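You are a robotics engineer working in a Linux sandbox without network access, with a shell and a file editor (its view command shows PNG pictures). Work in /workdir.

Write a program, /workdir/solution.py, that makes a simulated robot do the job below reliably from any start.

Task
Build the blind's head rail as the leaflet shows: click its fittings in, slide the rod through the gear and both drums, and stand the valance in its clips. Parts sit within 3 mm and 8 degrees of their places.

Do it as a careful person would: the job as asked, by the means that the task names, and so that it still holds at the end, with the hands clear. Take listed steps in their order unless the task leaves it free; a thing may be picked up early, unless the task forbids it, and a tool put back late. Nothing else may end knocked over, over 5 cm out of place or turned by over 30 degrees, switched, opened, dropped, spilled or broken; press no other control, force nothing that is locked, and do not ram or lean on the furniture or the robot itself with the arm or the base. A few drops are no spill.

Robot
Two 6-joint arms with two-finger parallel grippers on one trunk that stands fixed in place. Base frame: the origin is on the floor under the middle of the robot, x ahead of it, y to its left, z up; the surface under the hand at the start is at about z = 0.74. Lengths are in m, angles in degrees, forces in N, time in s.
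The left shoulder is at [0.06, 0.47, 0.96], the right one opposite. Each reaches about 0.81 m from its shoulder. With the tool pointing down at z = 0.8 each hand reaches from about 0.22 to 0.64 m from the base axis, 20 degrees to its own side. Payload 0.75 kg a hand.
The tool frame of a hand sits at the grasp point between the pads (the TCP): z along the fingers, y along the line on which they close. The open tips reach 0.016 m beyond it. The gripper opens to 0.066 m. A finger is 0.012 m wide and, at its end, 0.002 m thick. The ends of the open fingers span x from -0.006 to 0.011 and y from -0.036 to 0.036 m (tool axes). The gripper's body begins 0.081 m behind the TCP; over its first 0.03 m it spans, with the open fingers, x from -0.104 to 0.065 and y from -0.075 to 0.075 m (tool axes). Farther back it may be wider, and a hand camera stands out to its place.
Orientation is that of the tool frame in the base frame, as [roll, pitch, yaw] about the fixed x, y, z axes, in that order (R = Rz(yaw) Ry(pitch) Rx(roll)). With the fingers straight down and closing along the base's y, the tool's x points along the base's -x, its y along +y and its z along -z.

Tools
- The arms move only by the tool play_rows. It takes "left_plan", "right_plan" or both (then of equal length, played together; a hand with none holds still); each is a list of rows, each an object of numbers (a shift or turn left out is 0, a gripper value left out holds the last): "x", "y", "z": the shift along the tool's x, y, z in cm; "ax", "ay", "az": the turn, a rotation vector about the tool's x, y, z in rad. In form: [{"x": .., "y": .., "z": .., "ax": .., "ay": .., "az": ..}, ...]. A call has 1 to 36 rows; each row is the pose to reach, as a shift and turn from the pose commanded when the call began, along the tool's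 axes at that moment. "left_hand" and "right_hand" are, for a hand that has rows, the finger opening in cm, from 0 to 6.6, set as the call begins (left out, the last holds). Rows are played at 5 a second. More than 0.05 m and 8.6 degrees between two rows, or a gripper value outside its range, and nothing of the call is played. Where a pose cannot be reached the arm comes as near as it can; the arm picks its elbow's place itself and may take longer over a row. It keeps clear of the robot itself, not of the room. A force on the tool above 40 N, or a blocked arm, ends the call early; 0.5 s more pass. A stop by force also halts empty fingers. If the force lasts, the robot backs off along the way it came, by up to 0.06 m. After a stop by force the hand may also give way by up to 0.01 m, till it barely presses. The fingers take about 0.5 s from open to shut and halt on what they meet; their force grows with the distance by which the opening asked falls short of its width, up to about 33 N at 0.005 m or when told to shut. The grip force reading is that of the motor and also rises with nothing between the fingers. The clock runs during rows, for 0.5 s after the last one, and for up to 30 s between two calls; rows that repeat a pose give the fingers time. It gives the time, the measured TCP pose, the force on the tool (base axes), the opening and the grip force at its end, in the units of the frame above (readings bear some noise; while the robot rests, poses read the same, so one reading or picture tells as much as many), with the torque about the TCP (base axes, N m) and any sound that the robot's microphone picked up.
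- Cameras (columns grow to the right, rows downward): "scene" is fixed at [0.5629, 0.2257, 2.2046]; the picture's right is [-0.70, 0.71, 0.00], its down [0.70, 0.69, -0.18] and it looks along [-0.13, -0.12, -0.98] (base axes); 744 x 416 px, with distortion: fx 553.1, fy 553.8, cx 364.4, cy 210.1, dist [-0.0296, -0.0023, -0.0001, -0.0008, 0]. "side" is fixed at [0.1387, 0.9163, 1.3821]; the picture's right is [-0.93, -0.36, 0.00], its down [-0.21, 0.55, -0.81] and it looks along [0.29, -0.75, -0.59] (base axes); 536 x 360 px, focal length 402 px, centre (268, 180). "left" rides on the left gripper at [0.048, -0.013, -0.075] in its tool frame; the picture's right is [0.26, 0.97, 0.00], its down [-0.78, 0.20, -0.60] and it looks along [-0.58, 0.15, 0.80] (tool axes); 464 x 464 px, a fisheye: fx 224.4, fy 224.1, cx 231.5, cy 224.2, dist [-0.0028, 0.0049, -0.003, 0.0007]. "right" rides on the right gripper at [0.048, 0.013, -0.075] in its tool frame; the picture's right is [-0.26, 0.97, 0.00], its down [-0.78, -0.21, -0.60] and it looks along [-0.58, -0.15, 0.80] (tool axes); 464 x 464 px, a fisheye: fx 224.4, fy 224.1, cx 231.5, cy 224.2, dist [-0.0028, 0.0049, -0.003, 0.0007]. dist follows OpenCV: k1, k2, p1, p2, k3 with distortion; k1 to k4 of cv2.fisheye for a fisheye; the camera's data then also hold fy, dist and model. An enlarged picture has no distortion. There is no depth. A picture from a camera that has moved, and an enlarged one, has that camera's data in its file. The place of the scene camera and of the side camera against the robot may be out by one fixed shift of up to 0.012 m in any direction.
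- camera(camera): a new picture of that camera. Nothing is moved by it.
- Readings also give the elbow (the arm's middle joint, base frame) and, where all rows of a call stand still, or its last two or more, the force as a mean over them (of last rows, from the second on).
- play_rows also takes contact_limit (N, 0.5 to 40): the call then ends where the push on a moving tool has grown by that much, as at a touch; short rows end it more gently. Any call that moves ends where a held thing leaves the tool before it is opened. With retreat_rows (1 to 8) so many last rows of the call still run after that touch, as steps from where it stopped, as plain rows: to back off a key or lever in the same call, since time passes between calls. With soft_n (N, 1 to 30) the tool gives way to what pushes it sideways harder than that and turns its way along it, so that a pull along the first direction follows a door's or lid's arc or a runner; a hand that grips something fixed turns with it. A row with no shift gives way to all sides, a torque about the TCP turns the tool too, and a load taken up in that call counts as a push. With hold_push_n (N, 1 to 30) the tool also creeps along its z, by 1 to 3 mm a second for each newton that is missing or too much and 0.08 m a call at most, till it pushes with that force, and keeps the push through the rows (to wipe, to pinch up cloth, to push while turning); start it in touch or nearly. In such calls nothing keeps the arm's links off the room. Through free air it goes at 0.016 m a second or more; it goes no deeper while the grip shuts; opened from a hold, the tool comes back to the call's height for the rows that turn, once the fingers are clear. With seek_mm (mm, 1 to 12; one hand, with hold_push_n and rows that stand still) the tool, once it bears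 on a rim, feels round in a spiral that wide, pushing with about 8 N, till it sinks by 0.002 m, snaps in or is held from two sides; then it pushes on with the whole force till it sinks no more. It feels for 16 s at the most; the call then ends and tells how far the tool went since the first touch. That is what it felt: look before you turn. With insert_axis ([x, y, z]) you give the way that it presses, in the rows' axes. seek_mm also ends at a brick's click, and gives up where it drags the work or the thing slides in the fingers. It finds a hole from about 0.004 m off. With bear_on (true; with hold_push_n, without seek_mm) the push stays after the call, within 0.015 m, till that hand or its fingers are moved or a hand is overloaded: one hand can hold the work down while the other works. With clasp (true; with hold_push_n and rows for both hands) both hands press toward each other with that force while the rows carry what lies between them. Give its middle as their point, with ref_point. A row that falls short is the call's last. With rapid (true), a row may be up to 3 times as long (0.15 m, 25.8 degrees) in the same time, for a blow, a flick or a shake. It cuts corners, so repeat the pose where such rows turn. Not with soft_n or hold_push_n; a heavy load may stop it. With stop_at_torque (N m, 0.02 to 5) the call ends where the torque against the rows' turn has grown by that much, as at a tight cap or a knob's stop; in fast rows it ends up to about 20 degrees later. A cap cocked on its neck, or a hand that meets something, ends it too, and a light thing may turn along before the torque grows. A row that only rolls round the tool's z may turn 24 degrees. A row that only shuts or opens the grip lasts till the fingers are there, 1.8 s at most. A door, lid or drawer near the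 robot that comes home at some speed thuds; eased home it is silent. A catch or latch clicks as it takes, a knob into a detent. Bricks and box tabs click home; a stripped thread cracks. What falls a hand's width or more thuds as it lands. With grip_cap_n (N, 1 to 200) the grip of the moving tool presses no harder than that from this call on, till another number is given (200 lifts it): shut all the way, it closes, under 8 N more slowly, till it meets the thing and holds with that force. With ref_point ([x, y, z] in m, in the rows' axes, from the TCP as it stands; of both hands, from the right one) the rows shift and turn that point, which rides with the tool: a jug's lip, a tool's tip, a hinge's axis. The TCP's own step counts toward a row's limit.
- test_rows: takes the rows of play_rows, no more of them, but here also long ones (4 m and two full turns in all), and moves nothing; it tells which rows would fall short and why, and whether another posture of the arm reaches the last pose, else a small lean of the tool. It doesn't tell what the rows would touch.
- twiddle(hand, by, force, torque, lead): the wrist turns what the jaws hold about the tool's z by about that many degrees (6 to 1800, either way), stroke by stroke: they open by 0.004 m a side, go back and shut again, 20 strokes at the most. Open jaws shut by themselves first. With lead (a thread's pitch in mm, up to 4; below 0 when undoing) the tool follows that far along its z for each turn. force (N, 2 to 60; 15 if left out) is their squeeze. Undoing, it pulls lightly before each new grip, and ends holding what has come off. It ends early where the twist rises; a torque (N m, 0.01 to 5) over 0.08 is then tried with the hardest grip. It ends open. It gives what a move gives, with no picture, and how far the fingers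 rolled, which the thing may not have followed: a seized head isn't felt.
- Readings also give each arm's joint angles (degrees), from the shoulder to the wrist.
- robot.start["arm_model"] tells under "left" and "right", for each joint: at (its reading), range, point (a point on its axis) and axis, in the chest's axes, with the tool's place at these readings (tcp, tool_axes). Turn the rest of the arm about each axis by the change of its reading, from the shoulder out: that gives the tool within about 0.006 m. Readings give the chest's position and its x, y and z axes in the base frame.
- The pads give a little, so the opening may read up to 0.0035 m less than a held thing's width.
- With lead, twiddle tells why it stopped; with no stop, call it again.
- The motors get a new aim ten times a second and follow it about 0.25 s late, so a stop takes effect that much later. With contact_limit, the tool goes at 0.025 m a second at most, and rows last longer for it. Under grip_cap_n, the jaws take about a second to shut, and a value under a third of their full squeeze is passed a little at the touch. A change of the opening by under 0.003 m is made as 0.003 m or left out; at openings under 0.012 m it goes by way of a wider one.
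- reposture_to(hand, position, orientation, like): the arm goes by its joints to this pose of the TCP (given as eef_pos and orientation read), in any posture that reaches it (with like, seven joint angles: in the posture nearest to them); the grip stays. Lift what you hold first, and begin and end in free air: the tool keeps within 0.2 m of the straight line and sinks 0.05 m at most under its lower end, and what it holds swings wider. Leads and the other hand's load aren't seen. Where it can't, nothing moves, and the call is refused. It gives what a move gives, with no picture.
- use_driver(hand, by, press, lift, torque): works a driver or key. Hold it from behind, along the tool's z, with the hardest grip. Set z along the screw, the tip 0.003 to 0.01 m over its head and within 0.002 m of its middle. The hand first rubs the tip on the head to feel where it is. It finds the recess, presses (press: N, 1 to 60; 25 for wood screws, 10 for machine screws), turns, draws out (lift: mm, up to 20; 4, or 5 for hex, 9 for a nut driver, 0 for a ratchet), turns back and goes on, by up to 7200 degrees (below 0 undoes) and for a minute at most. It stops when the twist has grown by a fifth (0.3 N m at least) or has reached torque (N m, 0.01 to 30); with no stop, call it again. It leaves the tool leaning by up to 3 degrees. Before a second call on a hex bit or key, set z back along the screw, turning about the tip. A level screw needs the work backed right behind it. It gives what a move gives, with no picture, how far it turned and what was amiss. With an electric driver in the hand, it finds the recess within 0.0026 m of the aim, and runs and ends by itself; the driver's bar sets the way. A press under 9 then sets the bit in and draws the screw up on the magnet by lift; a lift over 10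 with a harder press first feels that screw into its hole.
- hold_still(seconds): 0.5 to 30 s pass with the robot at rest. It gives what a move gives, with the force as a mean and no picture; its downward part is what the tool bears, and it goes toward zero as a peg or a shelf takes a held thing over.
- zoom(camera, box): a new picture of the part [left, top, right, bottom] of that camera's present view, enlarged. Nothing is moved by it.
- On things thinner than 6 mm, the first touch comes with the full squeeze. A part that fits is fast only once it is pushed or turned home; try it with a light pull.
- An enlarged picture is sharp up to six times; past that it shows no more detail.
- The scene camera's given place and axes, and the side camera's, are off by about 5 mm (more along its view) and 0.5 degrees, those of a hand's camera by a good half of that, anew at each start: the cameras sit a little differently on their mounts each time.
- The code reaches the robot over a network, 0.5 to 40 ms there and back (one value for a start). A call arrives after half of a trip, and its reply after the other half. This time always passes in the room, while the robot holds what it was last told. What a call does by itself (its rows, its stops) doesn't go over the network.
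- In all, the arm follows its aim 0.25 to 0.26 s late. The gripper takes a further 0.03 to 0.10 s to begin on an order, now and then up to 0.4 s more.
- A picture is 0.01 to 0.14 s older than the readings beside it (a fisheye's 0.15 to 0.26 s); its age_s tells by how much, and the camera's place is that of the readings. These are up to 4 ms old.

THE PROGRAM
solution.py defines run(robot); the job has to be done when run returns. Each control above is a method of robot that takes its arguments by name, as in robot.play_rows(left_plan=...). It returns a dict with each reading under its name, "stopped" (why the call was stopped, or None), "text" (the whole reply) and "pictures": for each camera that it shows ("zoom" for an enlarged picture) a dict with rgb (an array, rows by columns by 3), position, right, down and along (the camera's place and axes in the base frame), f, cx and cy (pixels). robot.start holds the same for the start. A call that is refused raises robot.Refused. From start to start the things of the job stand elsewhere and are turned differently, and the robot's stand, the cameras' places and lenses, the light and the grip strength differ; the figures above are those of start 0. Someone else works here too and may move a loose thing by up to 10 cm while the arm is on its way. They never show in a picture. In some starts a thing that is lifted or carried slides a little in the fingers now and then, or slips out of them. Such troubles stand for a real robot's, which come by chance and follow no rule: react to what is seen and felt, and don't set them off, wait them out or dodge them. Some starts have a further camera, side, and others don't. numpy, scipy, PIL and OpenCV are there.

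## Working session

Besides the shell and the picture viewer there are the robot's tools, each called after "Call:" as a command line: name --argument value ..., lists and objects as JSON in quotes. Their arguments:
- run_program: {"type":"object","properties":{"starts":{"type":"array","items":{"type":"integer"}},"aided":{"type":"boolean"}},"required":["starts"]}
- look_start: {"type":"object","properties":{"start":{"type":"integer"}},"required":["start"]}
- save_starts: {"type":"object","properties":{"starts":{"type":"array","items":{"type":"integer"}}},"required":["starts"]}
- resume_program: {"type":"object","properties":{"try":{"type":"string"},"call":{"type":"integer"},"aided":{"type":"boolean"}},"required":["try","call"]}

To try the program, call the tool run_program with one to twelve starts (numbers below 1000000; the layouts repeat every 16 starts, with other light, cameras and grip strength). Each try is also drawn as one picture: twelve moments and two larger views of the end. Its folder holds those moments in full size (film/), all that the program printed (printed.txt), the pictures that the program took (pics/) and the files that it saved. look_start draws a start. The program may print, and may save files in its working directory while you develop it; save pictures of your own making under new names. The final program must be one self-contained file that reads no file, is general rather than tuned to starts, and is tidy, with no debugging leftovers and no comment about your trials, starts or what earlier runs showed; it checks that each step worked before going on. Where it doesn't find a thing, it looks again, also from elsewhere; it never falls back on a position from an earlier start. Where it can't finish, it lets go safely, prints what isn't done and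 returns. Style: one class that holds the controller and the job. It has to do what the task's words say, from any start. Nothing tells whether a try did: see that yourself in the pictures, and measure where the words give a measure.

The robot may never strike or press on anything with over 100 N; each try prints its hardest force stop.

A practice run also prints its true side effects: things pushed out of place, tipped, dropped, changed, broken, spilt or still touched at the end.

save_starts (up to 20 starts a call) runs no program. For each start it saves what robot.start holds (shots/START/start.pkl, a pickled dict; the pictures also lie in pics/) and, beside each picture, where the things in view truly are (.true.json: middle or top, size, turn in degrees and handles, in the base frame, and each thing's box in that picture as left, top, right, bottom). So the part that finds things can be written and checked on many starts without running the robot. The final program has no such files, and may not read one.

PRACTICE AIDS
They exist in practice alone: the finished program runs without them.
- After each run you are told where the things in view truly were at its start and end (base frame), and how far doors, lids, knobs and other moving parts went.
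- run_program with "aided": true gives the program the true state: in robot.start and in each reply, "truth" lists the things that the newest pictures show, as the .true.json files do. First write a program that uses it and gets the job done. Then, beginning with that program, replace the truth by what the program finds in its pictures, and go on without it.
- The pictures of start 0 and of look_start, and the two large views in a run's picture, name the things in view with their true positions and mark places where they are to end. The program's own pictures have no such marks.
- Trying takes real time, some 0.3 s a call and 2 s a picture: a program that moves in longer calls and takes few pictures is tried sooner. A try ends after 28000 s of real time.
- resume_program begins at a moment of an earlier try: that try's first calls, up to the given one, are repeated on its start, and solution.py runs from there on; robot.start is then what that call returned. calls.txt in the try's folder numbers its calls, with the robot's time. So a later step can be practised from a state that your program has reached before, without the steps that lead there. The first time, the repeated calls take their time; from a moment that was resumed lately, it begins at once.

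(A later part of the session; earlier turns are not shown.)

```bash
cd /workdir && cat src/e_find.py src/m_class.py
```

```text
# ---------------------------------------------------------------- finding things in a view from above

GRAIN = 0.8 * MM                            # the size of a pixel on the table
WORK_AREA = (0.15, 0.86, -0.46, 0.82)       # x from, x to, y from, y to


def overhead(views, area):
    """Joins pictures from one place, a list of (picture, camera pose), into one that looks straight down."""
    eye = views[0][1][:3, 3]
    xs, ys = np.arange(area[1], area[0], -GRAIN), np.arange(area[3], area[2], -GRAIN)
    grid = np.stack(np.broadcast_arrays(xs[:, None], ys[None], TABLE), -1)
    total, weights = np.zeros(grid.shape, np.float32), np.zeros(grid.shape[:2], np.float32)
    coarse = cv2.resize(grid, None, fx=0.25, fy=0.25, interpolation=cv2.INTER_AREA)
    for picture, camera in views:
        points = apply(inverse(camera), coarse)
        pixels = project(picture, points)
        inside = in_picture(picture, points, pixels, 1).astype(np.uint8)
        weight = np.minimum(cv2.distanceTransform(inside, cv2.DIST_L1, 3), 6) ** 2 * (picture['f'] / 1000) ** 8
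        pixels, weight = (cv2.resize(a.astype(np.float32), None, fx=4, fy=4) for a in (pixels, weight))
        window = np.s_[:min(len(xs), len(weight)), :min(len(ys), weight.shape[1])]
        total[window] += (sample(picture['rgb'], pixels) * weight[..., None])[window]
        weights[window] += weight[window]
    valid = weights > 0
    rgb = total / np.where(valid, weights, 1)[..., None]
    rgb[~valid] = np.median(rgb[::5, ::5][valid[::5, ::5]], axis=0)
    return dict(rgb=rgb, valid=valid, position=eye, right=-Y, down=-X, along=-Z, f=(eye[2] - TABLE) / GRAIN,
                cx=(ys[0] - eye[1]) / GRAIN + 0.5, cy=(xs[0] - eye[0]) / GRAIN + 0.5)


def spot_at(picture, camera, pixel, height):
    """The point on the table under the place, this high above it, that a pixel of a view from above shows."""
    ray = camera[:3, :3] @ (pixel[0] + 0.5 - picture['cx'], pixel[1] + 0.5 - picture['cy'], picture['f'])
    return camera[:3, 3] + ray * (TABLE + height - camera[2, 3]) / ray[2] - height * Z


def silhouette(picture, body, frame, mask=None, value=1):
    """The pixels that a body covers; its pose is given in the camera's frame."""
    mask = np.zeros(picture['rgb'].shape[:2], np.uint8) if mask is None else mask
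    for corners in np.split(project(picture, apply(frame, body.corners)), body.splits):
        cv2.fillConvexPoly(mask, cv2.convexHull(np.rint(np.clip(corners, -4000, 4000) * 8).astype(np.int32)), value, shift=3)
    return mask


def outline_matches(picture, camera, body, frames, reach, cell, others=()):
    """Slides each of these poses over the table, and gives the best place of each with how well its edges match."""
    if ('maps', cell) not in picture:
        maps = direction_maps(prepare(picture), np.s_[:, :], cell)
        maps = cv2.GaussianBlur(cv2.dilate(maps, np.ones((2, 2), np.uint8), anchor=(1, 1)), (0, 0), 0.8)
        picture['maps', cell] = np.ascontiguousarray((maps - 0.5 * cv2.blur(maps, (11, 11))).transpose(2, 0, 1))
    span, back, matches = int(reach / GRAIN / cell), inverse(camera), []
    maps = picture['maps', cell]
    for frame in frames:
        edges = edge_samples(picture, [(body, back @ frame), *others], 0, 3.0, 70)
        if len(edges.points) < 10:
            continue
        pixels, normals, _ = edge_geometry(picture, back @ frame, edges)
        directions = np.rint(np.arctan2(normals[:, 1], normals[:, 0]) * 8 / math.pi).astype(int) % 8
        score = np.zeros((2 * span + 1, 2 * span + 1), np.float32)
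        for (u, v), direction, weight in zip(((pixels + 0.5) / cell + 0.5).astype(int) - span, directions, edges.weight):
            patch = maps[direction, max(v, 0):max(v + 2 * span + 1, 0), max(u, 0):max(u + 2 * span + 1, 0)]
            score[max(-v, 0):max(-v, 0) + patch.shape[0], max(-u, 0):max(-u, 0) + patch.shape[1]] += np.float32(weight) * patch
        v, u = np.unravel_index(score.argmax(), score.shape)
        step = camera[:3, :2] @ (u - span, v - span) * cell * (camera[2, 3] - frame[2, 3] - 0.01) / picture['f']
        matches.append((score.max() / edges.weight.sum(), pose((*step[:2], 0)) @ frame))
    return sorted(matches, key=lambda match: -match[0])


def lying_spread(camera, frame, place, spin, lift=0.1, tilt=0.1):
    """The spread, in the camera's axes, of a pose that may be off along the table (mm, degrees)."""
    return np.kron(np.eye(2), camera[:3, :3].T) @ np.diag(np.array([place, place, lift, tilt, tilt, spin]) * np.repeat([MM, DEG], 3))


def tints(picture):
    """Each pixel's colour against the table's around it."""
    if 'tints' not in picture:
        red, green, blue = np.log(prepare(picture)['smooth'][::2, ::2] + 4).transpose(2, 0, 1)
        colour = np.stack([(red + green + blue) / 3, red - green, blue - green], -1)
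        valid = picture['valid'][::2, ::2]
        small, known = colour[::4, ::4], valid[::4, ::4]
        points = small[known][::7] / (0.25, 0.03, 0.04)
        table = np.broadcast_to(points[np.argmax([(np.abs(points - p).max(1) < 1).sum() for p in points[::20]]) * 20]
                                * (0.25, 0.03, 0.04), small.shape)
        for _ in range(2):
            weight = (known & (np.abs(small - table) < (0.35, 0.06, 0.08)).all(2)).astype(np.float32)[..., None]
            table = ((cv2.GaussianBlur(small * weight, (0, 0), 10) + 0.01 * table)
                     / (cv2.GaussianBlur(weight, (0, 0), 10)[..., None] + 0.01))
        picture['tints'] = (colour - cv2.resize(table.astype(np.float32), colour.shape[1::-1])) * valid[..., None]
    return picture['tints']


def likeness(picture, kind):
    """How much each pixel, at half the picture's size, has this kind's colour rather than the table's."""
    def distance(shade):
        return cv2.transform(((tints(picture) - shade[:3]) / shade[3:]) ** 2, np.ones((1, 3)))

    if kind.name not in picture:
        own = np.exp(-np.min([distance(shade) for shade in kind.tint], axis=0) / 4)
        picture[kind.name] = own * (1 - np.exp(-distance(np.float32([0, 0, 0, 0.25, 0.04, 0.05])) / 3))
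    return picture[kind.name]


def colour_spots(picture, camera, kind, free, most):
    """Places and turns at which a patch of this kind's colour and size stands out from what is around it."""
    field = cv2.resize((likeness(picture, kind) - 0.3 * kind.long) * free, None, fx=0.5, fy=0.5, interpolation=cv2.INTER_AREA)
    middle = np.array(field.shape[::-1]) * 2
    spot = spot_at(picture, camera, middle, 0)
    best, turns = np.zeros_like(field), np.zeros_like(field)
    for yaw in range(-126, -53, 4) if kind.long else range(0, 180, 30):
        shape = silhouette(picture, kind.body, inverse(camera) @ pose(spot) @ turn(Z, yaw) @ kind.rests[0])
        shape = cv2.resize(shape.astype(np.float32), field.shape[::-1], interpolation=cv2.INTER_AREA)
        ring = cv2.dilate(shape, np.ones((9, 9), np.uint8)) - cv2.dilate(shape, np.ones((3, 3), np.uint8))
        left, top, width, height = cv2.boundingRect(np.vstack([cv2.findNonZero(ring), [[middle // 4]]]).astype(np.int32))
        kernel = (shape / shape.sum() - ring / ring.sum())[top:top + height, left:left + width]
        score = cv2.filter2D(field, -1, kernel, anchor=tuple(int(v) for v in middle // 4 - (left, top)),
                             borderType=cv2.BORDER_CONSTANT)
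        turns[score > best], best = yaw, np.maximum(best, score)
    spots = []
    while len(spots) < most and best.max() > 0.08:
        v, u = np.unravel_index(best.argmax(), best.shape)
        spots.append((spot_at(picture, camera, (4 * u + 2, 4 * v + 2), 0), float(turns[v, u])))
        cv2.circle(best, (int(u), int(v)), 9, 0, -1)
    return spots


def near_board(known, point):
    """Whether a small thing at this point may be lying on the board or leaning on it."""
    return any(body is BOARD.body and (np.abs(apply(inverse(frame), point)[:2]) < body.high[:2] + 0.028).all()
               for body, frame in known)


def sighting(picture, camera, kind, spot, yaw, known, free):
    """The pose near a spot in which this kind of thing explains the picture best, or None."""
    back, best = inverse(camera), None
    others = [(body, back @ frame) for body, frame in known if body is not BOARD.body
              and np.linalg.norm(apply(frame, body.centre) - spot) < body.radius + 0.1]
    yaws = yaw + np.arange(-6, 6.1, 1) if kind.long else range(0, 180 if kind.rolls else 360, 10)
    leaning = not kind.long and near_board(known, spot)
    for rest in kind.rests:
        frames = [pose(spot + leaning * 0.003 * Z) @ turn(Z, angle) @ rest for angle in yaws]
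        matches = outline_matches(picture, camera, kind.body, frames, 0.06 if kind.long else 0.02, 2, others)
        for match, frame in matches[:6 if leaning else 3]:
            if match < 0.15 or (best and match < 0.8 * best.match):
                break
            spread = lying_spread(camera, frame, 2, 1 if kind.long else 6, *((3, 10) if leaning else ()))
            fit = fit_edges(picture, [(kind.body, back @ frame), *others], 1, spread, leaning or kind.long)
            if fit is not None:
                shape = silhouette(picture, kind.body, fit.frames[0])
                colour = float(likeness(picture, kind)[(shape[::2, ::2] > 0) & free].sum() / (shape[::2, ::2].sum() + 1))
                merit = math.sqrt(fit.amount[0]) * (fit.found[0] - 0.22) * min(colour / 0.35, 1)
                if best is None or merit > best.merit:
                    best = Record(kind=kind, frame=camera @ fit.frames[0], found=fit.found[0], colour=colour, merit=merit,
                                  match=match, shape=shape, leaning=leaning)
    return best


def find_things(picture, camera, wanted, known):
    """Looks for the wanted kinds (one entry for each thing) apart from the known things, a list of (body, pose)."""
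    wanted, taken = list(wanted), np.zeros(picture['rgb'].shape[:2], np.uint8)
    under, margin = taken.copy(), np.ones((5, 5), np.uint8)
    for body, frame in known:
        silhouette(picture, body, inverse(camera) @ frame, under if body is BOARD.body else taken)
    colour = tints(picture)
    wooden = (cv2.dilate(under, margin)[::2, ::2] > 0) & (colour[..., 1] < 0.2 - 0.17 * colour[..., 0]) & (colour[..., 2] < 0)
    free = ((cv2.dilate(taken, margin) == 0) & picture['valid'])[::2, ::2] & ~wooden
    sightings = [sighting(picture, camera, kind, spot, yaw, known, free) for kind in {id(kind): kind for kind in wanted}.values()
                 for spot, yaw in colour_spots(picture, camera, kind, free, 2 if kind.long else 6)]
    found = []
    for seen in sorted(filter(None, sightings), key=lambda seen: -seen.merit):
        fresh = (seen.shape > taken).sum() > 0.6 * seen.shape.sum()
        if fresh and seen.merit > 1.2 and any(kind is seen.kind for kind in wanted):
            wanted.pop([kind is seen.kind for kind in wanted].index(True))
            taken |= seen.shape
            found.append(seen)
    return found


# ---------------------------------------------------------------- the job

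DOUBT_UNITS = np.repeat([MM, DEG], 3)
JOINT_PLAY = np.array([0.04, 0.04, 0.05, 0.08, 0.08, 0.1]) * DEG
ARM_DOUBT = np.concatenate([np.array([1.6, 0.8, 0.8, 3, 3, 3]) * DEG, JOINT_PLAY, (3, 3, 3, 0.3, 0.3, 0) * DOUBT_UNITS])
# A view is: metres along the rail, reach, height, and the hand's roll, pitch and spin.
CALIBRATION_VIEWS = [(-0.2, 0.42, 0.24, 0, 0, 0), (0, 0.52, 0.19, -20, -15, -130), (-0.1, 0.36, 0.17, 20, -25, -40),
                     (-0.25, 0.5, 0.16, 15, 10, 60), (-0.05, 0.45, 0.18, -15, -20, 150)]


class HeadRailJob:
    """Drives both arms, keeps track of where everything is, and builds the head rail."""

    def __init__(self, robot):
        self.robot, self.sounds = robot, ''
        self.covariance, self.nodes = np.zeros((0, 0)), []
        self.arms = [Record(name=name, side=side, at=self.grow(ARM_DOUBT), errors=np.zeros(18), joints=np.zeros(6),
                            chain=arm_chain(robot.start['arm_model'][name], robot.start['chest position']),
                            drag=FRICTION.copy(), opening=OPEN, held=None, parked=False, finger_views=0, lens=robot.start['pictures'][name])
                     for name, side in (('left', 1), ('right', -1))]
        self.read(robot.start)
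        for arm in self.arms:
            mount = inverse(arm.reading) @ camera_pose(robot.start['pictures'][arm.name])
            arm.camera = self.add_node(mount, arm, (3, 3, 3, 0.3, 0.3, 0.3))
        self.scene = self.add_node(pose(robot.start['pictures']['scene']['position'], np.array([-Y, -X, -Z]).T), None,
                                   (7, 7, 10, 0.5, 0.5, 0.5))
        self.things = [self.add_node(np.eye(4), None, np.zeros(6), kind=kind, lost=True)
                       for kind in [RAIL, BOARD, REST, LEAFLET, ROD, VALANCE, *FITTINGS] for _ in range(kind.count)]
        self.rail = self.thing_of(RAIL)

    # ------------------------------------------------------------ driving the arms

    def read(self, reply):
        """Takes in a reply's readings; the joint angles are sharpened by the finer reading of the tool's pose."""
        weight = np.array([1 / (0.05 * MM)] * 3 + [1 / (0.04 * DEG)] * 3)
        for arm in self.arms:
            if arm.name + '_eef_pos' in reply:
                axes = Rotation.from_euler('xyz', reply[arm.name + '_orientation'], degrees=True).as_matrix()
                arm.reading = pose(reply[arm.name + '_eef_pos'], axes)
                q = np.array(reply[arm.name + '_joint angles'])[USED_JOINTS] * arm.chain.signs * DEG
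                rates = joint_rates(arm.chain, q, arm.reading[:3, 3]) * weight[:, None]
                miss = gap(arm.reading, forward(arm.chain, q)) * weight
                self.note_joints(arm, q + np.linalg.solve(rates.T @ rates + np.eye(6) * weight[3] ** 2, rates.T @ miss))
                arm.width = reply[arm.name + '_grip_width']
                arm.force = np.array(reply.get(arm.name + '_mean force', reply[arm.name + '_contact_force']))
        self.sounds += ' '.join(line for line in reply['text'].splitlines() if 'sound' in line or 'hear' in line)
        return reply

    def take_over(self, arm):
        """Sets the arm's aim to where it stands, so that the commanded pose is known again."""
        arm.aim = arm.joints - sag(arm.chain, arm.joints)
        arm.command, like = forward(arm.chain, arm.aim), np.zeros(7)
        like[USED_JOINTS] = arm.aim * arm.chain.signs / DEG
        angles = Rotation.from_matrix(arm.command[:3, :3]).as_euler('xyz', degrees=True)
        self.read(self.robot.reposture_to(hand=arm.name, position=arm.command[:3, 3].tolist(),
                                          orientation=angles.tolist(), like=like.tolist()))

    def play(self, arm, aims, opening=None):
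        """Sends the motors through these joint aims. Raises RuntimeError if the robot stops on the way."""
        steps, aim, command = [], arm.aim, arm.command
        for goal in aims:
            goal = np.clip(goal, arm.chain.low + 0.3 * DEG, arm.chain.high - 0.3 * DEG)
            count = 1
            while True:
                between = [aim + (goal - aim) * (k + 1) / count for k in range(count)]
                frames = [forward(arm.chain, q) for q in between]
                moves = np.array([gap(b, a) for a, b in zip([command] + frames, frames)])
                excess = max(np.linalg.norm(moves[:, :3], axis=1).max() / 0.04,
                             np.linalg.norm(moves[:, 3:], axis=1).max() / (8 * DEG),
                             np.abs(goal - aim).max() / count / (10 * DEG))
                if excess <= 1:
                    break
                count = math.ceil(count * excess)
            steps += zip(between, frames)
            aim, command = goal, frames[-1]
        if opening is not None:
            arm.opening = min(max(opening, 0.0), OPEN)
        while steps:
            rows, back = [], inverse(arm.command)
            while steps and len(rows) < 36:
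                step = gap(back @ steps[0][1], np.eye(4))
                if np.linalg.norm(step[3:]) > 165 * DEG:
                    break
                rows.append(dict(zip(('x', 'y', 'z', 'ax', 'ay', 'az'), (step * (100, 100, 100, 1, 1, 1)).tolist())))
                arm.aim, arm.command = steps.pop(0)
            order = {arm.name + '_plan': rows}
            if opening is not None:
                order[arm.name + '_hand'], opening = float(100 * arm.opening), None
            stopped = self.read(self.robot.play_rows(**order))['stopped']
            if stopped:
                self.take_over(arm)
                raise RuntimeError(f'the {arm.name} arm was stopped: {stopped}')

    def follow(self, arm, path, opening=None, rest=1):
        """Moves through these joint readings, with each aim set ahead by the joint's friction and sag."""
        aims, before, lead = [], arm.joints, np.zeros(6)
        for q in path:
            lead = np.clip(lead + 8 * (q - before), -FRICTION, arm.drag)
            aims.append(q + lead - sag(arm.chain, q))
            before = q
        self.play(arm, aims + aims[-1:] * rest + [aims[-1] - lead], opening)

    def trace(self, arm, tools, point=None, opening=None):
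        """Moves the tool through these poses, with most care for one of its points.

        The big joints stick, so those that would hardly move are left at rest and the wrist makes up for them.
        """
        path, start = self.joints_for(arm, np.array(tools)), arm.joints
        rates = joint_rates(arm.chain, path[-1], apply(tools[-1], TIP[:3, 3] if point is None else point))
        idle = (np.arange(6) < 3) & (np.abs(path - start).max(0) * np.linalg.norm(rates[:3], axis=0) < 2 * MM)
        rates *= np.array([1, 1, 0.4, 0.03, 0.03, 0.1])[:, None]
        path[:, ~idle] += (path - start)[:, idle] @ (np.linalg.pinv(rates[:, ~idle]) @ rates[:, idle]).T
        path[:, idle] = start[idle]
        self.follow(arm, path, opening)
        if path[-1, 1] - start[1] > 1.5 * DEG and abs(path[-1, 1] - arm.joints[1]) < 0.45 * DEG:
            arm.drag[1] = np.clip(arm.drag[1] + 0.5 * (path[-1, 1] - arm.joints[1]), 0.4 * DEG, DEG)

    def glide(self, arm, tool, step=12 * MM, point=None, opening=None):
        """Moves the tool straight to this pose, by this much in each row and gently at the end."""
        here = self.place(arm)
        way = gap(tool, here)
        count = math.ceil(max(np.linalg.norm(way[:3]) / step, np.linalg.norm(way[3:]) / (5 * DEG)))
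        self.trace(arm, [nudge(here, way * share) for share in (*(np.arange(1, count) / count), 1 - 0.3 / count, 1)], point, opening)

    def sink(self, arm, tool, step, point=None):
        """Lines the tool up over this pose, then lowers it plumb into it."""
        for _ in range(3):
            height = gap(self.place(arm), tool)[2]
            miss = self.joints_for(arm, pose(height * Z) @ tool) - arm.joints
            if np.abs(miss[[0, 2]] * (0.5, 0.4)).max() < 1.5 * MM and abs(miss[5]) < DEG:
                break
            self.trace(arm, [pose(height * Z) @ tool], point)
        heights = np.linspace(height, 0, math.ceil(abs(height) / step) + 1)
        self.trace(arm, [pose(up * Z) @ tool for up in heights], point)

    def set_fingers(self, arm, opening):
        self.play(arm, [arm.aim] * 3, opening)

    def bear_down(self, arm, force, point, rows=5):
        """Builds up this force (base axes) at a point, from where the arm stands, and lets it go again."""
        start = arm.joints - sag(arm.chain, arm.joints)
        torques = joint_rates(arm.chain, arm.joints, point)[:3].T @ force
        self.play(arm, [start + GIVE * torques * min(k / rows, 1) for k in range(1, rows + 3)])
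        self.follow(arm, [arm.joints], rest=0)
```

```bash
cd /workdir && cat src/n_know.py src/o_see.py
```

```text
    # ------------------------------------------------------------ knowing where things are
    #
    # One Kalman filter holds the arms' joint errors, the cameras' places and the things' poses. Cameras and things
    # are nodes: each has a frame in its parent, which is the room (None), an arm's tool or another thing.

    def grow(self, spreads):
        """Adds independent errors to the filter and gives the index of the first."""
        at = len(self.covariance)
        self.covariance = np.pad(self.covariance, (0, len(spreads)))
        self.covariance[at:, at:] = np.diag(np.square(spreads))
        return at

    def add_node(self, frame, parent, doubt, **more):
        self.nodes.append(Record(at=self.grow(doubt * DOUBT_UNITS), frame=frame, parent=parent, **more))
        return self.nodes[-1]

    def loosen(self, node, doubt, pivot=None):
        """Allows for an unseen movement of this size: mm and degrees, in the parent's axes, about the pivot."""
        span, spread = slice(node.at, node.at + 6), np.diag(doubt * DOUBT_UNITS)
        if pivot is not None:
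            spread[:3] += cross_matrix(pivot - node.frame[:3, 3]) @ spread[3:]
        self.covariance[span, span] += spread @ spread.T

    def note_joints(self, arm, q):
        """Takes new joint readings. A joint that has moved has taken up its play anew."""
        kept = np.exp(-np.abs(q - arm.joints) / (3 * DEG))
        offsets, play, foot = np.split(arm.at + np.arange(15), [6, 12])
        arm.errors[6:12] *= kept
        self.covariance[play] *= kept[:, None]
        self.covariance[:, play] *= kept
        self.covariance[play, play] += (1 - kept ** 2) * JOINT_PLAY ** 2
        self.covariance[offsets, offsets] += np.abs(q - arm.joints) * (0.03 * DEG) ** 2
        self.covariance[foot, foot] += np.abs(q - arm.joints)[:5].sum() * (0.2 * MM) ** 2
        arm.joints = q

    @staticmethod
    def footing(arm):
        """How the whole arm stands apart from where it is said to."""
        return nudge(pose(arm.chain.shoulder), arm.errors[12:]) @ pose(-arm.chain.shoulder)

    def tool_at(self, arm, q):
        """Where the tool truly is at these joint readings."""
        return self.footing(arm) @ forward(arm.chain, q + arm.errors[:6] + arm.errors[6:12])

    def joints_for(self, arm, tools):
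        """The joint readings at which the tool truly has these poses."""
        return solve_joints(arm.chain, inverse(self.footing(arm)) @ tools) - arm.errors[:6] - arm.errors[6:12]

    def place(self, node):
        if node is None:
            return np.eye(4)
        if node in self.arms:
            return self.tool_at(node, node.joints)
        return self.place(node.parent) @ node.frame

    def rates(self, node, point):
        """How the filter's errors nudge a frame at this point that rides on the node."""
        out = np.zeros((6, len(self.covariance)))
        while node is not None and node not in self.arms:
            if node.at is not None:
                parent = self.place(node.parent)
                out[:, node.at:node.at + 6] = np.kron(np.eye(2), parent[:3, :3])
                out[:3, node.at + 3:node.at + 6] = cross_matrix(apply(parent, node.frame[:3, 3]) - point) @ parent[:3, :3]
            node = node.parent
        if node is not None:
            out[:, node.at:node.at + 12] = np.tile(joint_rates(node.chain, node.joints + node.errors[:6], point), 2)
            out[:, node.at + 12:node.at + 18] = np.eye(6)
            out[:3, node.at + 15:node.at + 18] = cross_matrix(node.chain.shoulder - point)
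        return out

    def relative_rates(self, node, other):
        """How the filter's errors nudge the node as seen from the other one."""
        point = self.place(node)[:3, 3]
        return np.kron(np.eye(2), self.place(other)[:3, :3].T) @ (self.rates(node, point) - self.rates(other, point))

    def relative(self, node, other):
        return inverse(self.place(other)) @ self.place(node)

    def restate(self, thing, parent, frame, doubt, rates=None):
        """Gives the thing this pose in the parent; its errors are rates @ the filter's errors, plus the doubt."""
        span = slice(thing.at, thing.at + 6)
        rates = np.zeros((6, len(self.covariance))) if rates is None else rates
        thing.frame, thing.parent = frame, parent
        self.covariance[span] = rates @ self.covariance
        self.covariance[:, span] = self.covariance @ rates.T
        self.loosen(thing, doubt)

    def attach(self, thing, parent, doubt):
        """From now on the thing rides on this parent."""
        self.restate(thing, parent, self.relative(thing, parent), doubt, self.relative_rates(thing, parent))

    def sighted(self, thing, camera, frame, doubt):
        """The camera has shown the thing lying on the table in this pose, so the camera's errors are in it."""
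        middle = apply(frame, thing.kind.body.centre)
        ray, keep = middle - self.place(camera)[:3, 3], np.diag([1.0, 1, 1, 0, 0, 1])
        keep[:3, 2] -= ray / ray[2]
        self.restate(thing, None, frame, doubt, keep @ self.rates(camera, middle))

    def update(self, rates, information, pull):
        """Takes in a measurement of rates @ errors, given by its information and its pull."""
        spread = self.covariance @ rates.T
        gain = spread @ np.linalg.inv(np.eye(len(rates)) + information @ rates @ spread)
        step = gain @ pull
        self.covariance -= gain @ information @ spread.T
        self.covariance = (self.covariance + self.covariance.T) / 2
        for arm in self.arms:
            arm.errors += step[arm.at:arm.at + 18]
        for node in self.nodes:
            node.frame = nudge(node.frame, step[node.at:node.at + 6])

    # ------------------------------------------------------------ measuring in pictures

    def fingers(self, arm):
        return [Record(side=side, at=None, parent=arm, frame=pose(side * arm.width / 2 * Y), kind=Record(body=body))
                for side, body in zip((1, -1), FINGERS)]

    def screens(self, camera, but=()):
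        """All that may hide a thing from this camera, as (body, pose in the room)."""
        found = [(thing.kind.body, self.place(thing)) for thing in self.things if thing not in but and not thing.lost]
        for arm in self.arms:
            if camera.parent is arm:
                found.append((PALM, self.place(arm)))
                for finger, root in zip(self.fingers(arm), FINGER_ROOTS):
                    found += [(body, self.place(finger)) for body in (root, finger.kind.body)
                              if all(body is not thing.kind.body for thing in but)]
        return found + [(PLATFORM, np.eye(4))]

    def fit(self, picture, camera, things):
        """Fits these things together to the picture, within what the filter allows. Nothing is learnt yet."""
        back = inverse(self.place(camera))
        rates = np.vstack([self.relative_rates(thing, camera) for thing in things])
        floor = np.concatenate([np.repeat([0.12 * MM + 0.0006 * np.linalg.norm(self.relative(thing, camera)[:3, 3]),
                                           0.1 * MM / thing.kind.body.radius], 3) for thing in things]) ** 2
        sizes, axes = np.linalg.eigh(1.5 * rates @ self.covariance @ rates.T + np.diag(floor))
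        items = [(thing.kind.body, back @ self.place(thing)) for thing in things]
        fit = fit_edges(picture, items + [(body, back @ frame) for body, frame in self.screens(camera, things)],
                        len(things), axes * np.sqrt(sizes))
        if fit is not None:
            fit.rates, fit.floor = rates, floor
            fit.step = np.concatenate([gap(frame, item[1]) for frame, item in zip(fit.frames, items)])
        return fit

    def learn(self, fit, good):
        """Takes the fitted poses of the good things into the filter."""
        used = np.repeat(good, 6)
        information = fit.information * np.outer(used, used)
        soften = np.linalg.inv(np.eye(len(used)) + information * fit.floor)
        self.update(fit.rates, soften @ information, soften @ (fit.gradient * used + information @ fit.step))

    def in_view(self, picture, camera, thing):
        """How many pixels of this thing's edges the picture should show."""
        back = inverse(self.place(camera))
        items = [(thing.kind.body, self.place(thing))] + self.screens(camera, [thing])
        return 5 * edge_samples(picture, [(body, back @ frame) for body, frame in items], 0, 5.0, 400).weight.sum()

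    def measure(self, picture, camera, things, least=0.3):
        """Measures these things together. Tells for each whether the picture shows it where it is expected."""
        fit = self.fit(picture, camera, things)
        if fit is None:
            return np.zeros(len(things), bool)
        good = (fit.found > least) & (fit.amount > 15)
        self.learn(fit, good)
        for thing, found in zip(things, fit.found):
            thing.found = found
        return good

    # ------------------------------------------------------------ looking

    def snap(self, camera, box=None):
        if box is None:
            return self.read(self.robot.camera(camera=camera))['pictures'][camera]
        return self.read(self.robot.zoom(camera=camera, box=[int(side) for side in box]))['pictures']['zoom']

    def scene_view(self, area):
        """The table from above, with this area of it taken in enlarged pictures."""
        whole = self.snap('scene')
        camera, size = camera_pose(whole), np.array(whole['rgb'].shape[1::-1])
        pixels = project(whole, apply(inverse(camera), box(np.arange(*area[:2], 0.01), np.arange(*area[2:], 0.01), (TABLE + 0.01,))))
        pixels, pictures = pixels[((pixels > 0) & (pixels < size)).all(1)], [whole]
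        tile = size * min(GRAIN * whole['f'] / (camera[2, 3] - TABLE), 1)

        def corners(values, k):
            count = math.ceil((np.ptp(values) + 6) / (tile[k] - 6))
            return np.clip(np.linspace(values.min() - 3, values.max() + 3 - tile[k], count), 0, size[k] - tile[k])

        for top in corners(pixels[:, 1], 1) if len(pixels) else ():
            for left in corners(pixels[np.abs(pixels[:, 1] - top - tile[1] / 2) <= tile[1] / 2 + 4, 0], 0):
                pictures.append(self.snap('scene', (left, top, left + tile[0], top + tile[1])))
        return overhead([(picture, camera_pose(picture)) for picture in pictures], WORK_AREA)

    def take_note(self, seen, camera):
        """Enters a sighting for one of the lost things of its kind."""
        thing = next(thing for thing in self.things if thing.kind is seen.kind and thing.lost)
        doubt = (2, 2, 3, 8, 8, 3) if seen.leaning else (2, 1, 0.1, 0.1, 0.1, 0.3) if seen.kind.long else (0.8, 0.8, 0.1, 0.1, 0.1, 2)
        self.sighted(thing, camera, seen.frame, doubt)
        thing.lost = False
        if seen.kind is REST:
            for kind, frame in ON_REST:
                carried = self.thing_of(kind)
                self.restate(carried, None, seen.frame @ frame, (1.5, 1.5, 0.3, 0.1, 1, 0.4), self.rates(thing, seen.frame[:3, 3]))
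                carried.lost = False

    def find_lost(self, view, camera):
        """Searches a view from above for all that is lost, the large things first."""
        for kinds in ([RAIL, BOARD, REST], [LEAFLET], FITTINGS):
            wanted = [thing.kind for thing in self.things if thing.lost and thing.kind in kinds]
            for seen in find_things(view, camera_pose(view), wanted, self.obstacles()) if wanted else ():
                seen.frame = self.place(camera) @ inverse(camera_pose(view)) @ seen.frame
                self.take_note(seen, camera)

    def survey(self):
        for arm in self.arms:
            self.park(arm)
        self.find_lost(self.scene_view((0.17, 0.78, -0.42, 0.8)), self.scene)

    def look(self, arm, things, middle=None, more=3):
        """Measures these things, and some around them, with the hand's camera; enlarged if a middle is given."""
        box = None
        if middle is not None:
            size = np.array(arm.lens['rgb'].shape[1::-1])
            corner = np.clip(project(arm.lens, apply(inverse(self.place(arm.camera)), middle)) - size / 4, 0, size / 2)
            box = (*corner, *(corner + size / 2))
        picture = self.snap(arm.name, box)
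        if not arm.held and arm.finger_views < 12:
            arm.finger_views += 1
            self.measure(picture, arm.camera, self.fingers(arm))
        others = [thing for thing in self.things if thing not in things and not thing.lost and thing.kind is not LEAFLET]
        shown = np.array([self.in_view(picture, arm.camera, thing) for thing in others])
        others = [others[k] for k in np.argsort(-shown)[:more] if shown[k] > 80]
        return self.measure(picture, arm.camera, things + others)[:len(things)]

    def calibrate(self, arm):
        """Looks at the work from several sides, which shows how far the arm is from its readings."""
        for along, reach, height, roll, pitch, spin in CALIBRATION_VIEWS:
            x, y, _ = apply(self.place(self.rail), (along * arm.side, 0, 0)) - arm.chain.shoulder
            facing = pose((*arm.chain.shoulder[:2], TABLE + height)) @ turn(Z, math.atan2(y, x) / DEG)
            tool = facing @ pose(min(reach, math.hypot(x, y)) * X) @ turn(Y, pitch) @ turn(X, roll) @ DOWN @ turn(Z, spin)
            self.go_to(arm, tool)
            self.look(arm, [], more=10)
```

```bash
cd /workdir && cat src/p_plan.py src/q_moves.py src/r_job.py dbg.py x6.py mk.py
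```

```text
    # ------------------------------------------------------------ planning

    def obstacles(self, but=()):
        return [(thing.kind.body, self.place(thing)) for thing in self.things
                if thing not in but and not thing.lost] + [(PLATFORM, np.eye(4))]

    def posture_cost(self, arm, tools):
        """What it costs to bring the tool to these poses from above."""
        lean = np.arccos(np.clip(-tools[..., 2, 2], -1, 1)) / (45 * DEG)
        return (np.maximum(*(strain(arm.chain, self.joints_for(arm, shift(z=up) @ tools)) for up in (0, 70)))
                + 0.6 * lean ** 2 + np.where(np.abs(tools[..., 2, 1]) < 0.36, 8 * tools[..., 2, 1] ** 2, np.inf))

    @staticmethod
    def opening_for(tool, width, obstacles, own, least):
        """The best opening with which to come down around a thing or to leave it, and what its tightness costs."""
        shut, best = hand_room(tool, width, obstacles), (np.inf, width)
        for slack in (16 * MM, 10 * MM, 6 * MM, 3.5 * MM):
            opening = min(max(width + slack, 0.0125), OPEN)
            if shut > 0.3 * MM and slack >= least:
                room = min(shut, hand_room(tool, opening, obstacles))
                around = min(hand_room(shift(z=up) @ tool, opening, [own]) for up in (0, 8, 16))
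                if min(room, around) > 0.3 * MM:
                    tight = (max(1 - room / (4 * MM), 0) ** 2 * 1.5 + max(1 - around / least, 0) ** 2)
                    best = min(best, (tight - slack, opening))
        return best

    def free_spots(self, thing, most=24):
        """Places on the table, among the things that lie on it, where there is room to put this one down."""
        others = self.obstacles([thing])
        feet = np.vstack([apply(frame, body.corners) for body, frame in others[:-1]] + [self.table_marks])
        edges = ConvexHull(feet[feet[:, 2] < TABLE + 0.01, :2]).equations
        grid = box(np.arange(*WORK_AREA[:2], 0.01), np.arange(*WORK_AREA[2:], 0.01), (TABLE + 0.003,))
        grid = grid[(grid[:, :2] @ edges[:, :2].T + edges[:, 2]).max(1) < -0.03]
        room = np.minimum(clearance(grid, others, 0.08), clearance(grid + 0.015 * Z, others, 0.08))
        room -= thing.kind.body.radius + 0.004
        spots = []
        while len(spots) < most and room.max() > 0:
            spots.append(grid[np.argmax(room - 0.01 * np.linalg.norm(grid - self.place(self.rail)[:3, 3], axis=1) - (room <= 0))])
            room[np.linalg.norm(grid - spots[-1], axis=1) < 0.05] = -1
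        return np.array(spots).reshape(-1, 3) * (1, 1, 0) + TABLE * Z

    def plan(self, thing, goals, detours=False):
        """The first leg of the cheapest way to bring the thing into one of these poses, or None.

        A way may put the thing down on the table, once or twice, to turn it over or to pass it to the other hand.
        A hold is an arm with a grip at a station, which is a pose of the thing; station 0 is where the thing is now.
        """
        kind, holder = thing.kind, thing.parent if thing.parent in self.arms else None
        tools, widths, costs = kind.grips.tools, kind.grips.widths, kind.grips.costs
        if holder:
            tools, widths, costs = np.vstack([tools, [inverse(thing.frame)]]), np.append(widths, holder.gripped), np.append(costs, 0)
        groups = [self.place(thing)[None], np.array(goals)]
        if detours:
            spots = self.free_spots(thing)
            groups += [np.array([pose(spot) @ turn(Z, yaw) @ rest for spot in spots for yaw in range(0, 360, 20)])
                       for rest in kind.rests[:kind.steady] if len(spots)]
        stations, holds, first = np.vstack(groups), [], 0
        for number, frames in enumerate(groups):
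            usable = np.arange(len(tools))
            if number != 1:
                usable = usable[[hand_room(frames[0] @ tool, width, []) > MM for tool, width in zip(tools, widths)]]
            for side, arm in enumerate(self.arms):
                cost = self.posture_cost(arm, frames[:, None] @ tools[usable]) + costs[usable] / 2
                at, grip = np.nonzero(np.isfinite(cost))
                holds.append(np.array([first + at, 2 * usable[grip] + side, cost[at, grip]]))
            first += len(frames)
        holds = np.hstack(holds)
        if holder:
            holds = np.column_stack([(0, 2 * len(tools) - 2 + self.arms.index(holder), 0), holds[:, holds[0] > 0]])
        at, grip, cost = holds[0].astype(int), holds[1].astype(int), holds[2]
        final, obstacles, openings = (at > 0) & (at <= len(goals)), self.obstacles([thing]), {0: None} if holder else {}

        def examine(k):
            frame, way = stations[at[k]], grip[k] // 2
            tight, openings[k] = self.opening_for(frame @ tools[way], widths[way], obstacles, (kind.body, frame),
                                                  (3 if final[k] else 5) * MM)
            cost[k] += tight

        def cheapest(values, keys):
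            return np.flatnonzero(keys)[np.argmin(values[keys])]

        for k in np.flatnonzero(at <= len(goals))[bool(holder):] if detours else ():
            examine(k)
        for _ in range(1500):
            taken, legs = np.where(at == 0, cost, np.inf), []
            for _ in range(3 if detours else 1):
                by_grip, by_station = np.full(2 * len(tools), np.inf), np.full(len(stations), np.inf)
                np.minimum.at(by_grip, grip, taken)
                put = by_grip[grip] + cost
                legs.append((taken, put))
                np.minimum.at(by_station, at, np.where(at > len(goals), put, np.inf))
                taken = by_station[at] + cost + 1.5
            totals = [put[final].min(initial=np.inf) for _, put in legs]
            if not np.isfinite(min(totals)):
                return None
            way, ends = [], final
            for taken, put in legs[np.argmin(totals)::-1]:
                way.insert(0, cheapest(put, ends))
                way.insert(0, cheapest(taken, grip == grip[way[0]]))
                ends = at == at[way[0]]
            fresh = [k for k in way if k not in openings]
            if not fresh:
                pick, put = way[:2]
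                return Record(arm=self.arms[grip[pick] % 2], grip=tools[grip[pick] // 2], width=widths[grip[pick] // 2],
                              opening=openings[pick], frame=stations[at[put]], release=openings[put], final=final[put],
                              cost=min(totals), legs=len(way) // 2)
            for k in set(fresh):
                examine(k)
        return None

    def next_leg(self, thing, goals):
        direct = self.plan(thing, goals)
        return direct if direct and direct.cost < 2.5 else self.plan(thing, goals, True)

    # ------------------------------------------------------------ moving about

    def moving_points(self, arm, tool):
        """Points on the hand and on what it holds, with the tool in this pose."""
        points = hand_points(tool, arm.width)
        if arm.held:
            body = arm.held.kind.body
            points = np.vstack([points, apply(tool @ arm.held.frame, np.vstack([body.corners, body.points[::12]]))])
        return points

    def raised(self, arm, tool):
        """This pose of the tool, lifted to the cruising height."""
        return pose(max(CRUISE - self.moving_points(arm, tool)[:, 2].min(), 0) * Z) @ tool

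    def travel(self, arm, goal, opening=None):
        """Swings the arm to these joint readings, with the shoulder lifted wherever the way would be too low."""
        if self.moving_points(arm, self.place(arm))[:, 2].min() < CRUISE - 0.012:
            self.glide(arm, self.raised(arm, self.place(arm)))
        way, obstacles = goal - arm.joints, self.obstacles([arm.held])
        count = math.ceil(np.abs(way / (np.array([3.2, 3.2, 4, 6, 6, 6.5]) * DEG)).max()) + 2
        shares = np.cumsum(np.minimum(np.minimum(np.arange(count), np.arange(count)[::-1]) + 1, 3))
        path, lifts = arm.joints + way * (shares / shares[-1])[:, None], np.zeros(count)

        def spare(q):
            points = self.moving_points(arm, self.tool_at(arm, q))
            return min(points[:, 2].min() - CRUISE + 0.005, clearance(points, obstacles, 0.03).min() - 0.02)

        least = min(spare(arm.joints), spare(goal), 0) - MM
        for k, q in enumerate(path[:-1]):
            while lifts[k] < 40 * DEG and spare(q - lifts[k] * np.eye(6)[1]) < least:
                lifts[k] += DEG
        path[:-1, 1] -= np.maximum(lifts - 1.5 * DEG * np.abs(np.arange(count) - np.arange(count)[:, None]), 0).max(1)[:-1]
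        arm.parked = False
        self.follow(arm, path, opening, rest=2)

    def park(self, arm):
        if not arm.parked:
            self.travel(arm, np.array([75 * arm.side, -30, 115, 0, 95, 0]) * DEG, None if arm.held else OPEN)
            arm.parked = True

    def go_to(self, arm, tool, opening=None):
        """Brings the tool over this pose, at least at the cruising height, with the other arm out of the way."""
        self.park(self.arms[arm.side > 0])
        self.travel(arm, self.joints_for(arm, self.raised(arm, tool)), opening)

    # ------------------------------------------------------------ picking up and putting down

    def middle_of(self, thing):
        return apply(self.place(thing), thing.kind.body.centre)

    def take_hold(self, arm, thing, grip, width):
        """Shuts the fingers on the thing, which then rides on the tool."""
        self.set_fingers(arm, 0)
        if not width - 4.5 * MM < arm.width < width + 2 * MM:
            raise RuntimeError(f'the fingers missed the {thing.kind.name}')
        self.restate(thing, arm, inverse(grip), np.zeros(6))
        self.loosen(thing, (1.5, 0.3, 1.5, 1, 4, 1), TIP[:3, 3])
        arm.held, arm.gripped = thing, width

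    def pick(self, thing, leg):
        arm = leg.arm
        self.go_to(arm, self.place(thing) @ leg.grip, leg.opening)
        if not self.look(arm, [thing], self.middle_of(thing))[0]:
            raise RuntimeError(f'the {thing.kind.name} is not where it was')
        tool = self.place(thing) @ leg.grip
        over = apply(self.place(thing), thing.kind.body.corners)[:, 2].max() - hand_points(tool, leg.opening)[:, 2].min()
        self.glide(arm, pose((over + 0.004) * Z) @ tool)
        self.sink(arm, tool, 7 * MM)
        if np.linalg.norm(gap(tool @ TIP, self.place(arm) @ TIP)[:3]) > 1.5 * MM:
            self.glide(arm, tool)
        self.take_hold(arm, thing, leg.grip, leg.width)
        self.glide(arm, self.raised(arm, self.place(arm)))
        if not self.look(arm, [thing], self.middle_of(thing), 0)[0]:
            raise RuntimeError(f'the {thing.kind.name} is not between the fingers')

    def let_go(self, arm, opening):
        self.set_fingers(arm, opening)
        arm.held = None

    def put_down(self, thing, leg):
        arm = leg.arm
        self.go_to(arm, leg.frame @ inverse(thing.frame))
        self.look(arm, [thing], self.middle_of(thing))
        tool = leg.frame @ inverse(thing.frame)
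        self.glide(arm, shift(z=8) @ tool)
        self.sink(arm, shift(z=-1.5) @ tool, 4 * MM)
        self.let_go(arm, leg.release)
        self.sighted(thing, arm.camera, leg.frame, (1.5, 1.5, 0.1, 0.1, 0.1, 3))
        self.glide(arm, self.raised(arm, self.place(arm)))

    # ------------------------------------------------------------ the leaflet's steps

    def thing_of(self, kind):
        return next(thing for thing in self.things if thing.kind is kind)

    def prepare(self):
        for arm in self.arms:
            self.take_over(arm)
        self.survey()
        self.table_marks = np.vstack([apply(frame, body.corners) for body, frame in self.obstacles()[:-1]])
        for arm in self.arms:
            self.calibrate(arm)

    def seats(self, kind, seat):
        """The poses in the room that count as this seat."""
        return [self.place(self.rail) @ seat @ turn(X, roll) for roll in (range(-15, 16, 5) if kind.rolls else [0])]

    def insert(self, thing, leg, gates):
        arm, seat = leg.arm, inverse(self.place(self.rail)) @ leg.frame

        def goal(height):
            return shift(z=height) @ self.place(self.rail) @ seat @ inverse(thing.frame)

        def height():
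            return (self.relative(thing, self.rail)[2, 3] - seat[2, 3]) / MM

        self.go_to(arm, goal(0))
        self.look(arm, [thing, self.rail])
        self.sounds = ''
        for gate in gates:
            for _ in range(6):
                self.glide(arm, goal(gate + 5), 8 * MM, thing.frame[:3, 3])
                self.look(arm, [thing, self.rail], self.middle_of(thing) - 0.015 * Z)
                last = gate == gates[-1]
                self.sink(arm, goal(-1 if last else gate - 6), 3 * MM, thing.frame[:3, 3])
                self.note('gate', gate, height(), gap(self.relative(thing, self.rail), seat) / DOUBT_UNITS)
                if not last and height() < gate - 2.5:
                    break
                if last and height() < max(gate - 2.5, 6):
                    for force in (14, 28, 35):
                        if 'snap' not in self.sounds:
                            self.bear_down(arm, -force * Z, self.middle_of(thing))
                    if 'snap' in self.sounds or thing.kind is DRUM:
                        break
                self.loosen(self.rail, (0.5, 0.5, 0, 0, 0, 0.15))
                self.loosen(thing, (0.5, 0.1, 0.5, 0.3, 2, 0.3), TIP[:3, 3])
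        self.let_go(arm, leg.release)
        self.loosen(self.rail, (0.5, 0.5, 0, 0, 0, 0.15))
        self.restate(thing, self.rail, seat, (1, 1, 1.5, 2, 2, 2))
        self.glide(arm, self.raised(arm, self.place(arm)), 8 * MM)
        self.look(arm, [thing, self.rail], self.middle_of(thing))

    def fit_part(self, kind, seat, gates):
        loose = [thing for thing in self.things if thing.kind is kind and thing.parent is None and not thing.lost]
        legs = [self.next_leg(thing, self.seats(kind, seat)) for thing in loose]
        thing, leg = min(((thing, leg) for thing, leg in zip(loose, legs) if leg), key=lambda one: one[1].cost)
        for _ in range(5):
            self.pick(thing, leg)
            leg = self.next_leg(thing, self.seats(kind, seat))
            if leg.final:
                return self.insert(thing, leg, gates)
            self.put_down(thing, leg)
            leg = self.next_leg(thing, self.seats(kind, seat))
import pickle,time,traceback,os,io
np.set_printoptions(precision=1,suppress=True,linewidth=200)
KN={k.name:k for k in FITTINGS+[RAIL,BOARD,REST,LEAFLET,ROD,VALANCE]}
class Proxy:
    def __init__(s,robot): s.r=robot; s.n=0; s.start=robot.start; s.Refused=robot.Refused; s.t=0; s.f=open('calls.log','w'); s.truth=None
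    def __getattr__(s,name):
        def call(**k):
            r=getattr(s.r,name)(**k); s.n+=1; s.t=r.get('time',s.t); s.truth=r.get('truth',s.truth)
            s.f.write(f'--- {s.n} {name}\n'+r['text']+'\n'); s.f.flush(); return r
        return call
def short(t): return t.kind.name.split()[-1][:4] if hasattr(t.kind,'name') else 'fing'
class J(HeadRailJob):
    save_pics=True
    def log(s,*a): s.lf.write(f'{s.robot.t:6.1f} c{s.robot.n} '+' '.join(str(x) for x in a)+'\n'); s.lf.flush()
    def __init__(s,robot):
        s.lf=open('log.txt','w'); s.npic=0; os.makedirs('ov',exist_ok=True); super().__init__(Proxy(robot))
    def read(s,reply):
        before=s.sounds; r=super().read(reply)
        if s.sounds!=before: s.log('SOUND',s.sounds[len(before):])
        if reply.get('stopped'): s.log('STOP',reply['stopped'])
        return r
    def measure(s,picture,camera,things,*a,**k):
        before=[s.relative(t,camera) for t in things]; g=super().measure(picture,camera,things,*a,**k)
        if things and things[0].at is None: return g
        s.npic+=1; C=s.place(camera)
        s.log(f'  look{s.npic}',' '.join(f'{short(t)}{getattr(t,"found",0)*100:.0f}'+(f'{C[:3,:3]@gap(s.relative(t,camera),b)[:3]/MM}' if k<2 else '') for k,(t,b) in enumerate(zip(things,before))))
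        if s.save_pics:
            items=[(t.kind.body,s.relative(t,camera)) for t in things]+[(b,inverse(C)@f) for b,f in s.screens(camera,things)]
            im=(255*(np.clip(picture['rgb'][...,::-1],0,255)/255.)**0.75).astype(np.uint8); im=cv2.resize(im,None,fx=2,fy=2,interpolation=cv2.INTER_CUBIC)
            for k in range(len(things)):
                e=edge_samples(picture,items,k,4,1500)
                for u,v in (project(picture,apply(items[k][1],e.points))+0.5)*2-0.5: cv2.circle(im,(int(u*16),int(v*16)),14,[(0,255,0),(0,0,255),(255,0,255),(0,255,255),(255,255,0)][k%5],-1,cv2.LINE_AA,4)
            cv2.imwrite(f'ov/{s.npic:03d}.jpg',im)
        return g
    def err(s,arm,tool): return gap(s.place(arm)@TIP,tool@TIP)/DOUBT_UNITS
    def note(s,*a): s.log('  ',*[round(x,1) if isinstance(x,float) else x for x in a])
    def sink(s,arm,tool,*a,**k):
        n=s.robot.n; e=s.err(arm,tool); super().sink(arm,tool,*a,**k); s.log('  sink',s.robot.n-n,e[:3],'->',s.err(arm,tool),round(arm.drag[1]/DEG,2))
    def set_fingers(s,arm,o): super().set_fingers(arm,o); s.log(f'  fingers {o/MM:.1f} -> {arm.width/MM:.1f}')
    def bear_down(s,arm,force,*a,**k):
        T=s.place(arm); r=super().bear_down(arm,force,*a,**k); s.log('  bear',force,s.err(arm,T),'F',arm.force); return r
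    def pick(s,thing,leg):
        s.log('PICK',short(thing),leg.arm.name,f'w{leg.width/MM:.0f} o{leg.opening/MM:.0f} legs{leg.legs} cost{leg.cost:.1f}',s.place(thing)[:3,3]/MM,'z',(s.place(thing)@leg.grip)[:3,2]*10); super().pick(thing,leg)
        s.log('  in hand',gap(leg.grip@thing.frame,np.eye(4))/DOUBT_UNITS)
    def put_down(s,thing,leg): s.log('PUT',short(thing),leg.frame[:3,3]/MM); super().put_down(thing,leg)
    def insert(s,thing,leg,gates):
        s.log('INSERT',short(thing),f'release{leg.release/MM:.0f}','z',(leg.frame@inverse(thing.frame))[:3,2]*10); r=super().insert(thing,leg,gates); s.log('  seated',thing.frame[:3,3]/MM,rotvec(thing.frame[:3,:3])/DEG); return r
    def checkpoint(s,name):
        class P(pickle.Pickler):
            def persistent_id(p,o): return o.name if isinstance(o,Record) and any(o is k for k in KN.values()) else None
        with open(f'ck_{name}.pkl','wb') as f: P(f).dump({k:v for k,v in s.__dict__.items() if k not in('robot','lf')})
        s.log('CHECKPOINT',name)
    def restore(s,fn):
        class U(pickle.Unpickler):
            def persistent_load(p,n): return KN[n]
        s.__dict__.update(U(open(fn,'rb')).load())
def run(robot):
    j=J(robot); t0=time.time()
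    try:
        j.prepare(); j.checkpoint('prep')
        for k,step in enumerate(BEFORE_ROD+AFTER_ROD): j.fit_part(*step); j.checkpoint(f's{k}')
    except Exception: j.log(traceback.format_exc())
    j.log('real',time.time()-t0)
import sys,glob
def source(extra=()): return ''.join(open(f).read() for f in sorted(glob.glob('/workdir/src/[a-y]_*.py')))+''.join('\n\n'+open(f).read() for f in extra)
if __name__=='__main__': open('/workdir/solution.py','w').write(source(sys.argv[1:]))
```

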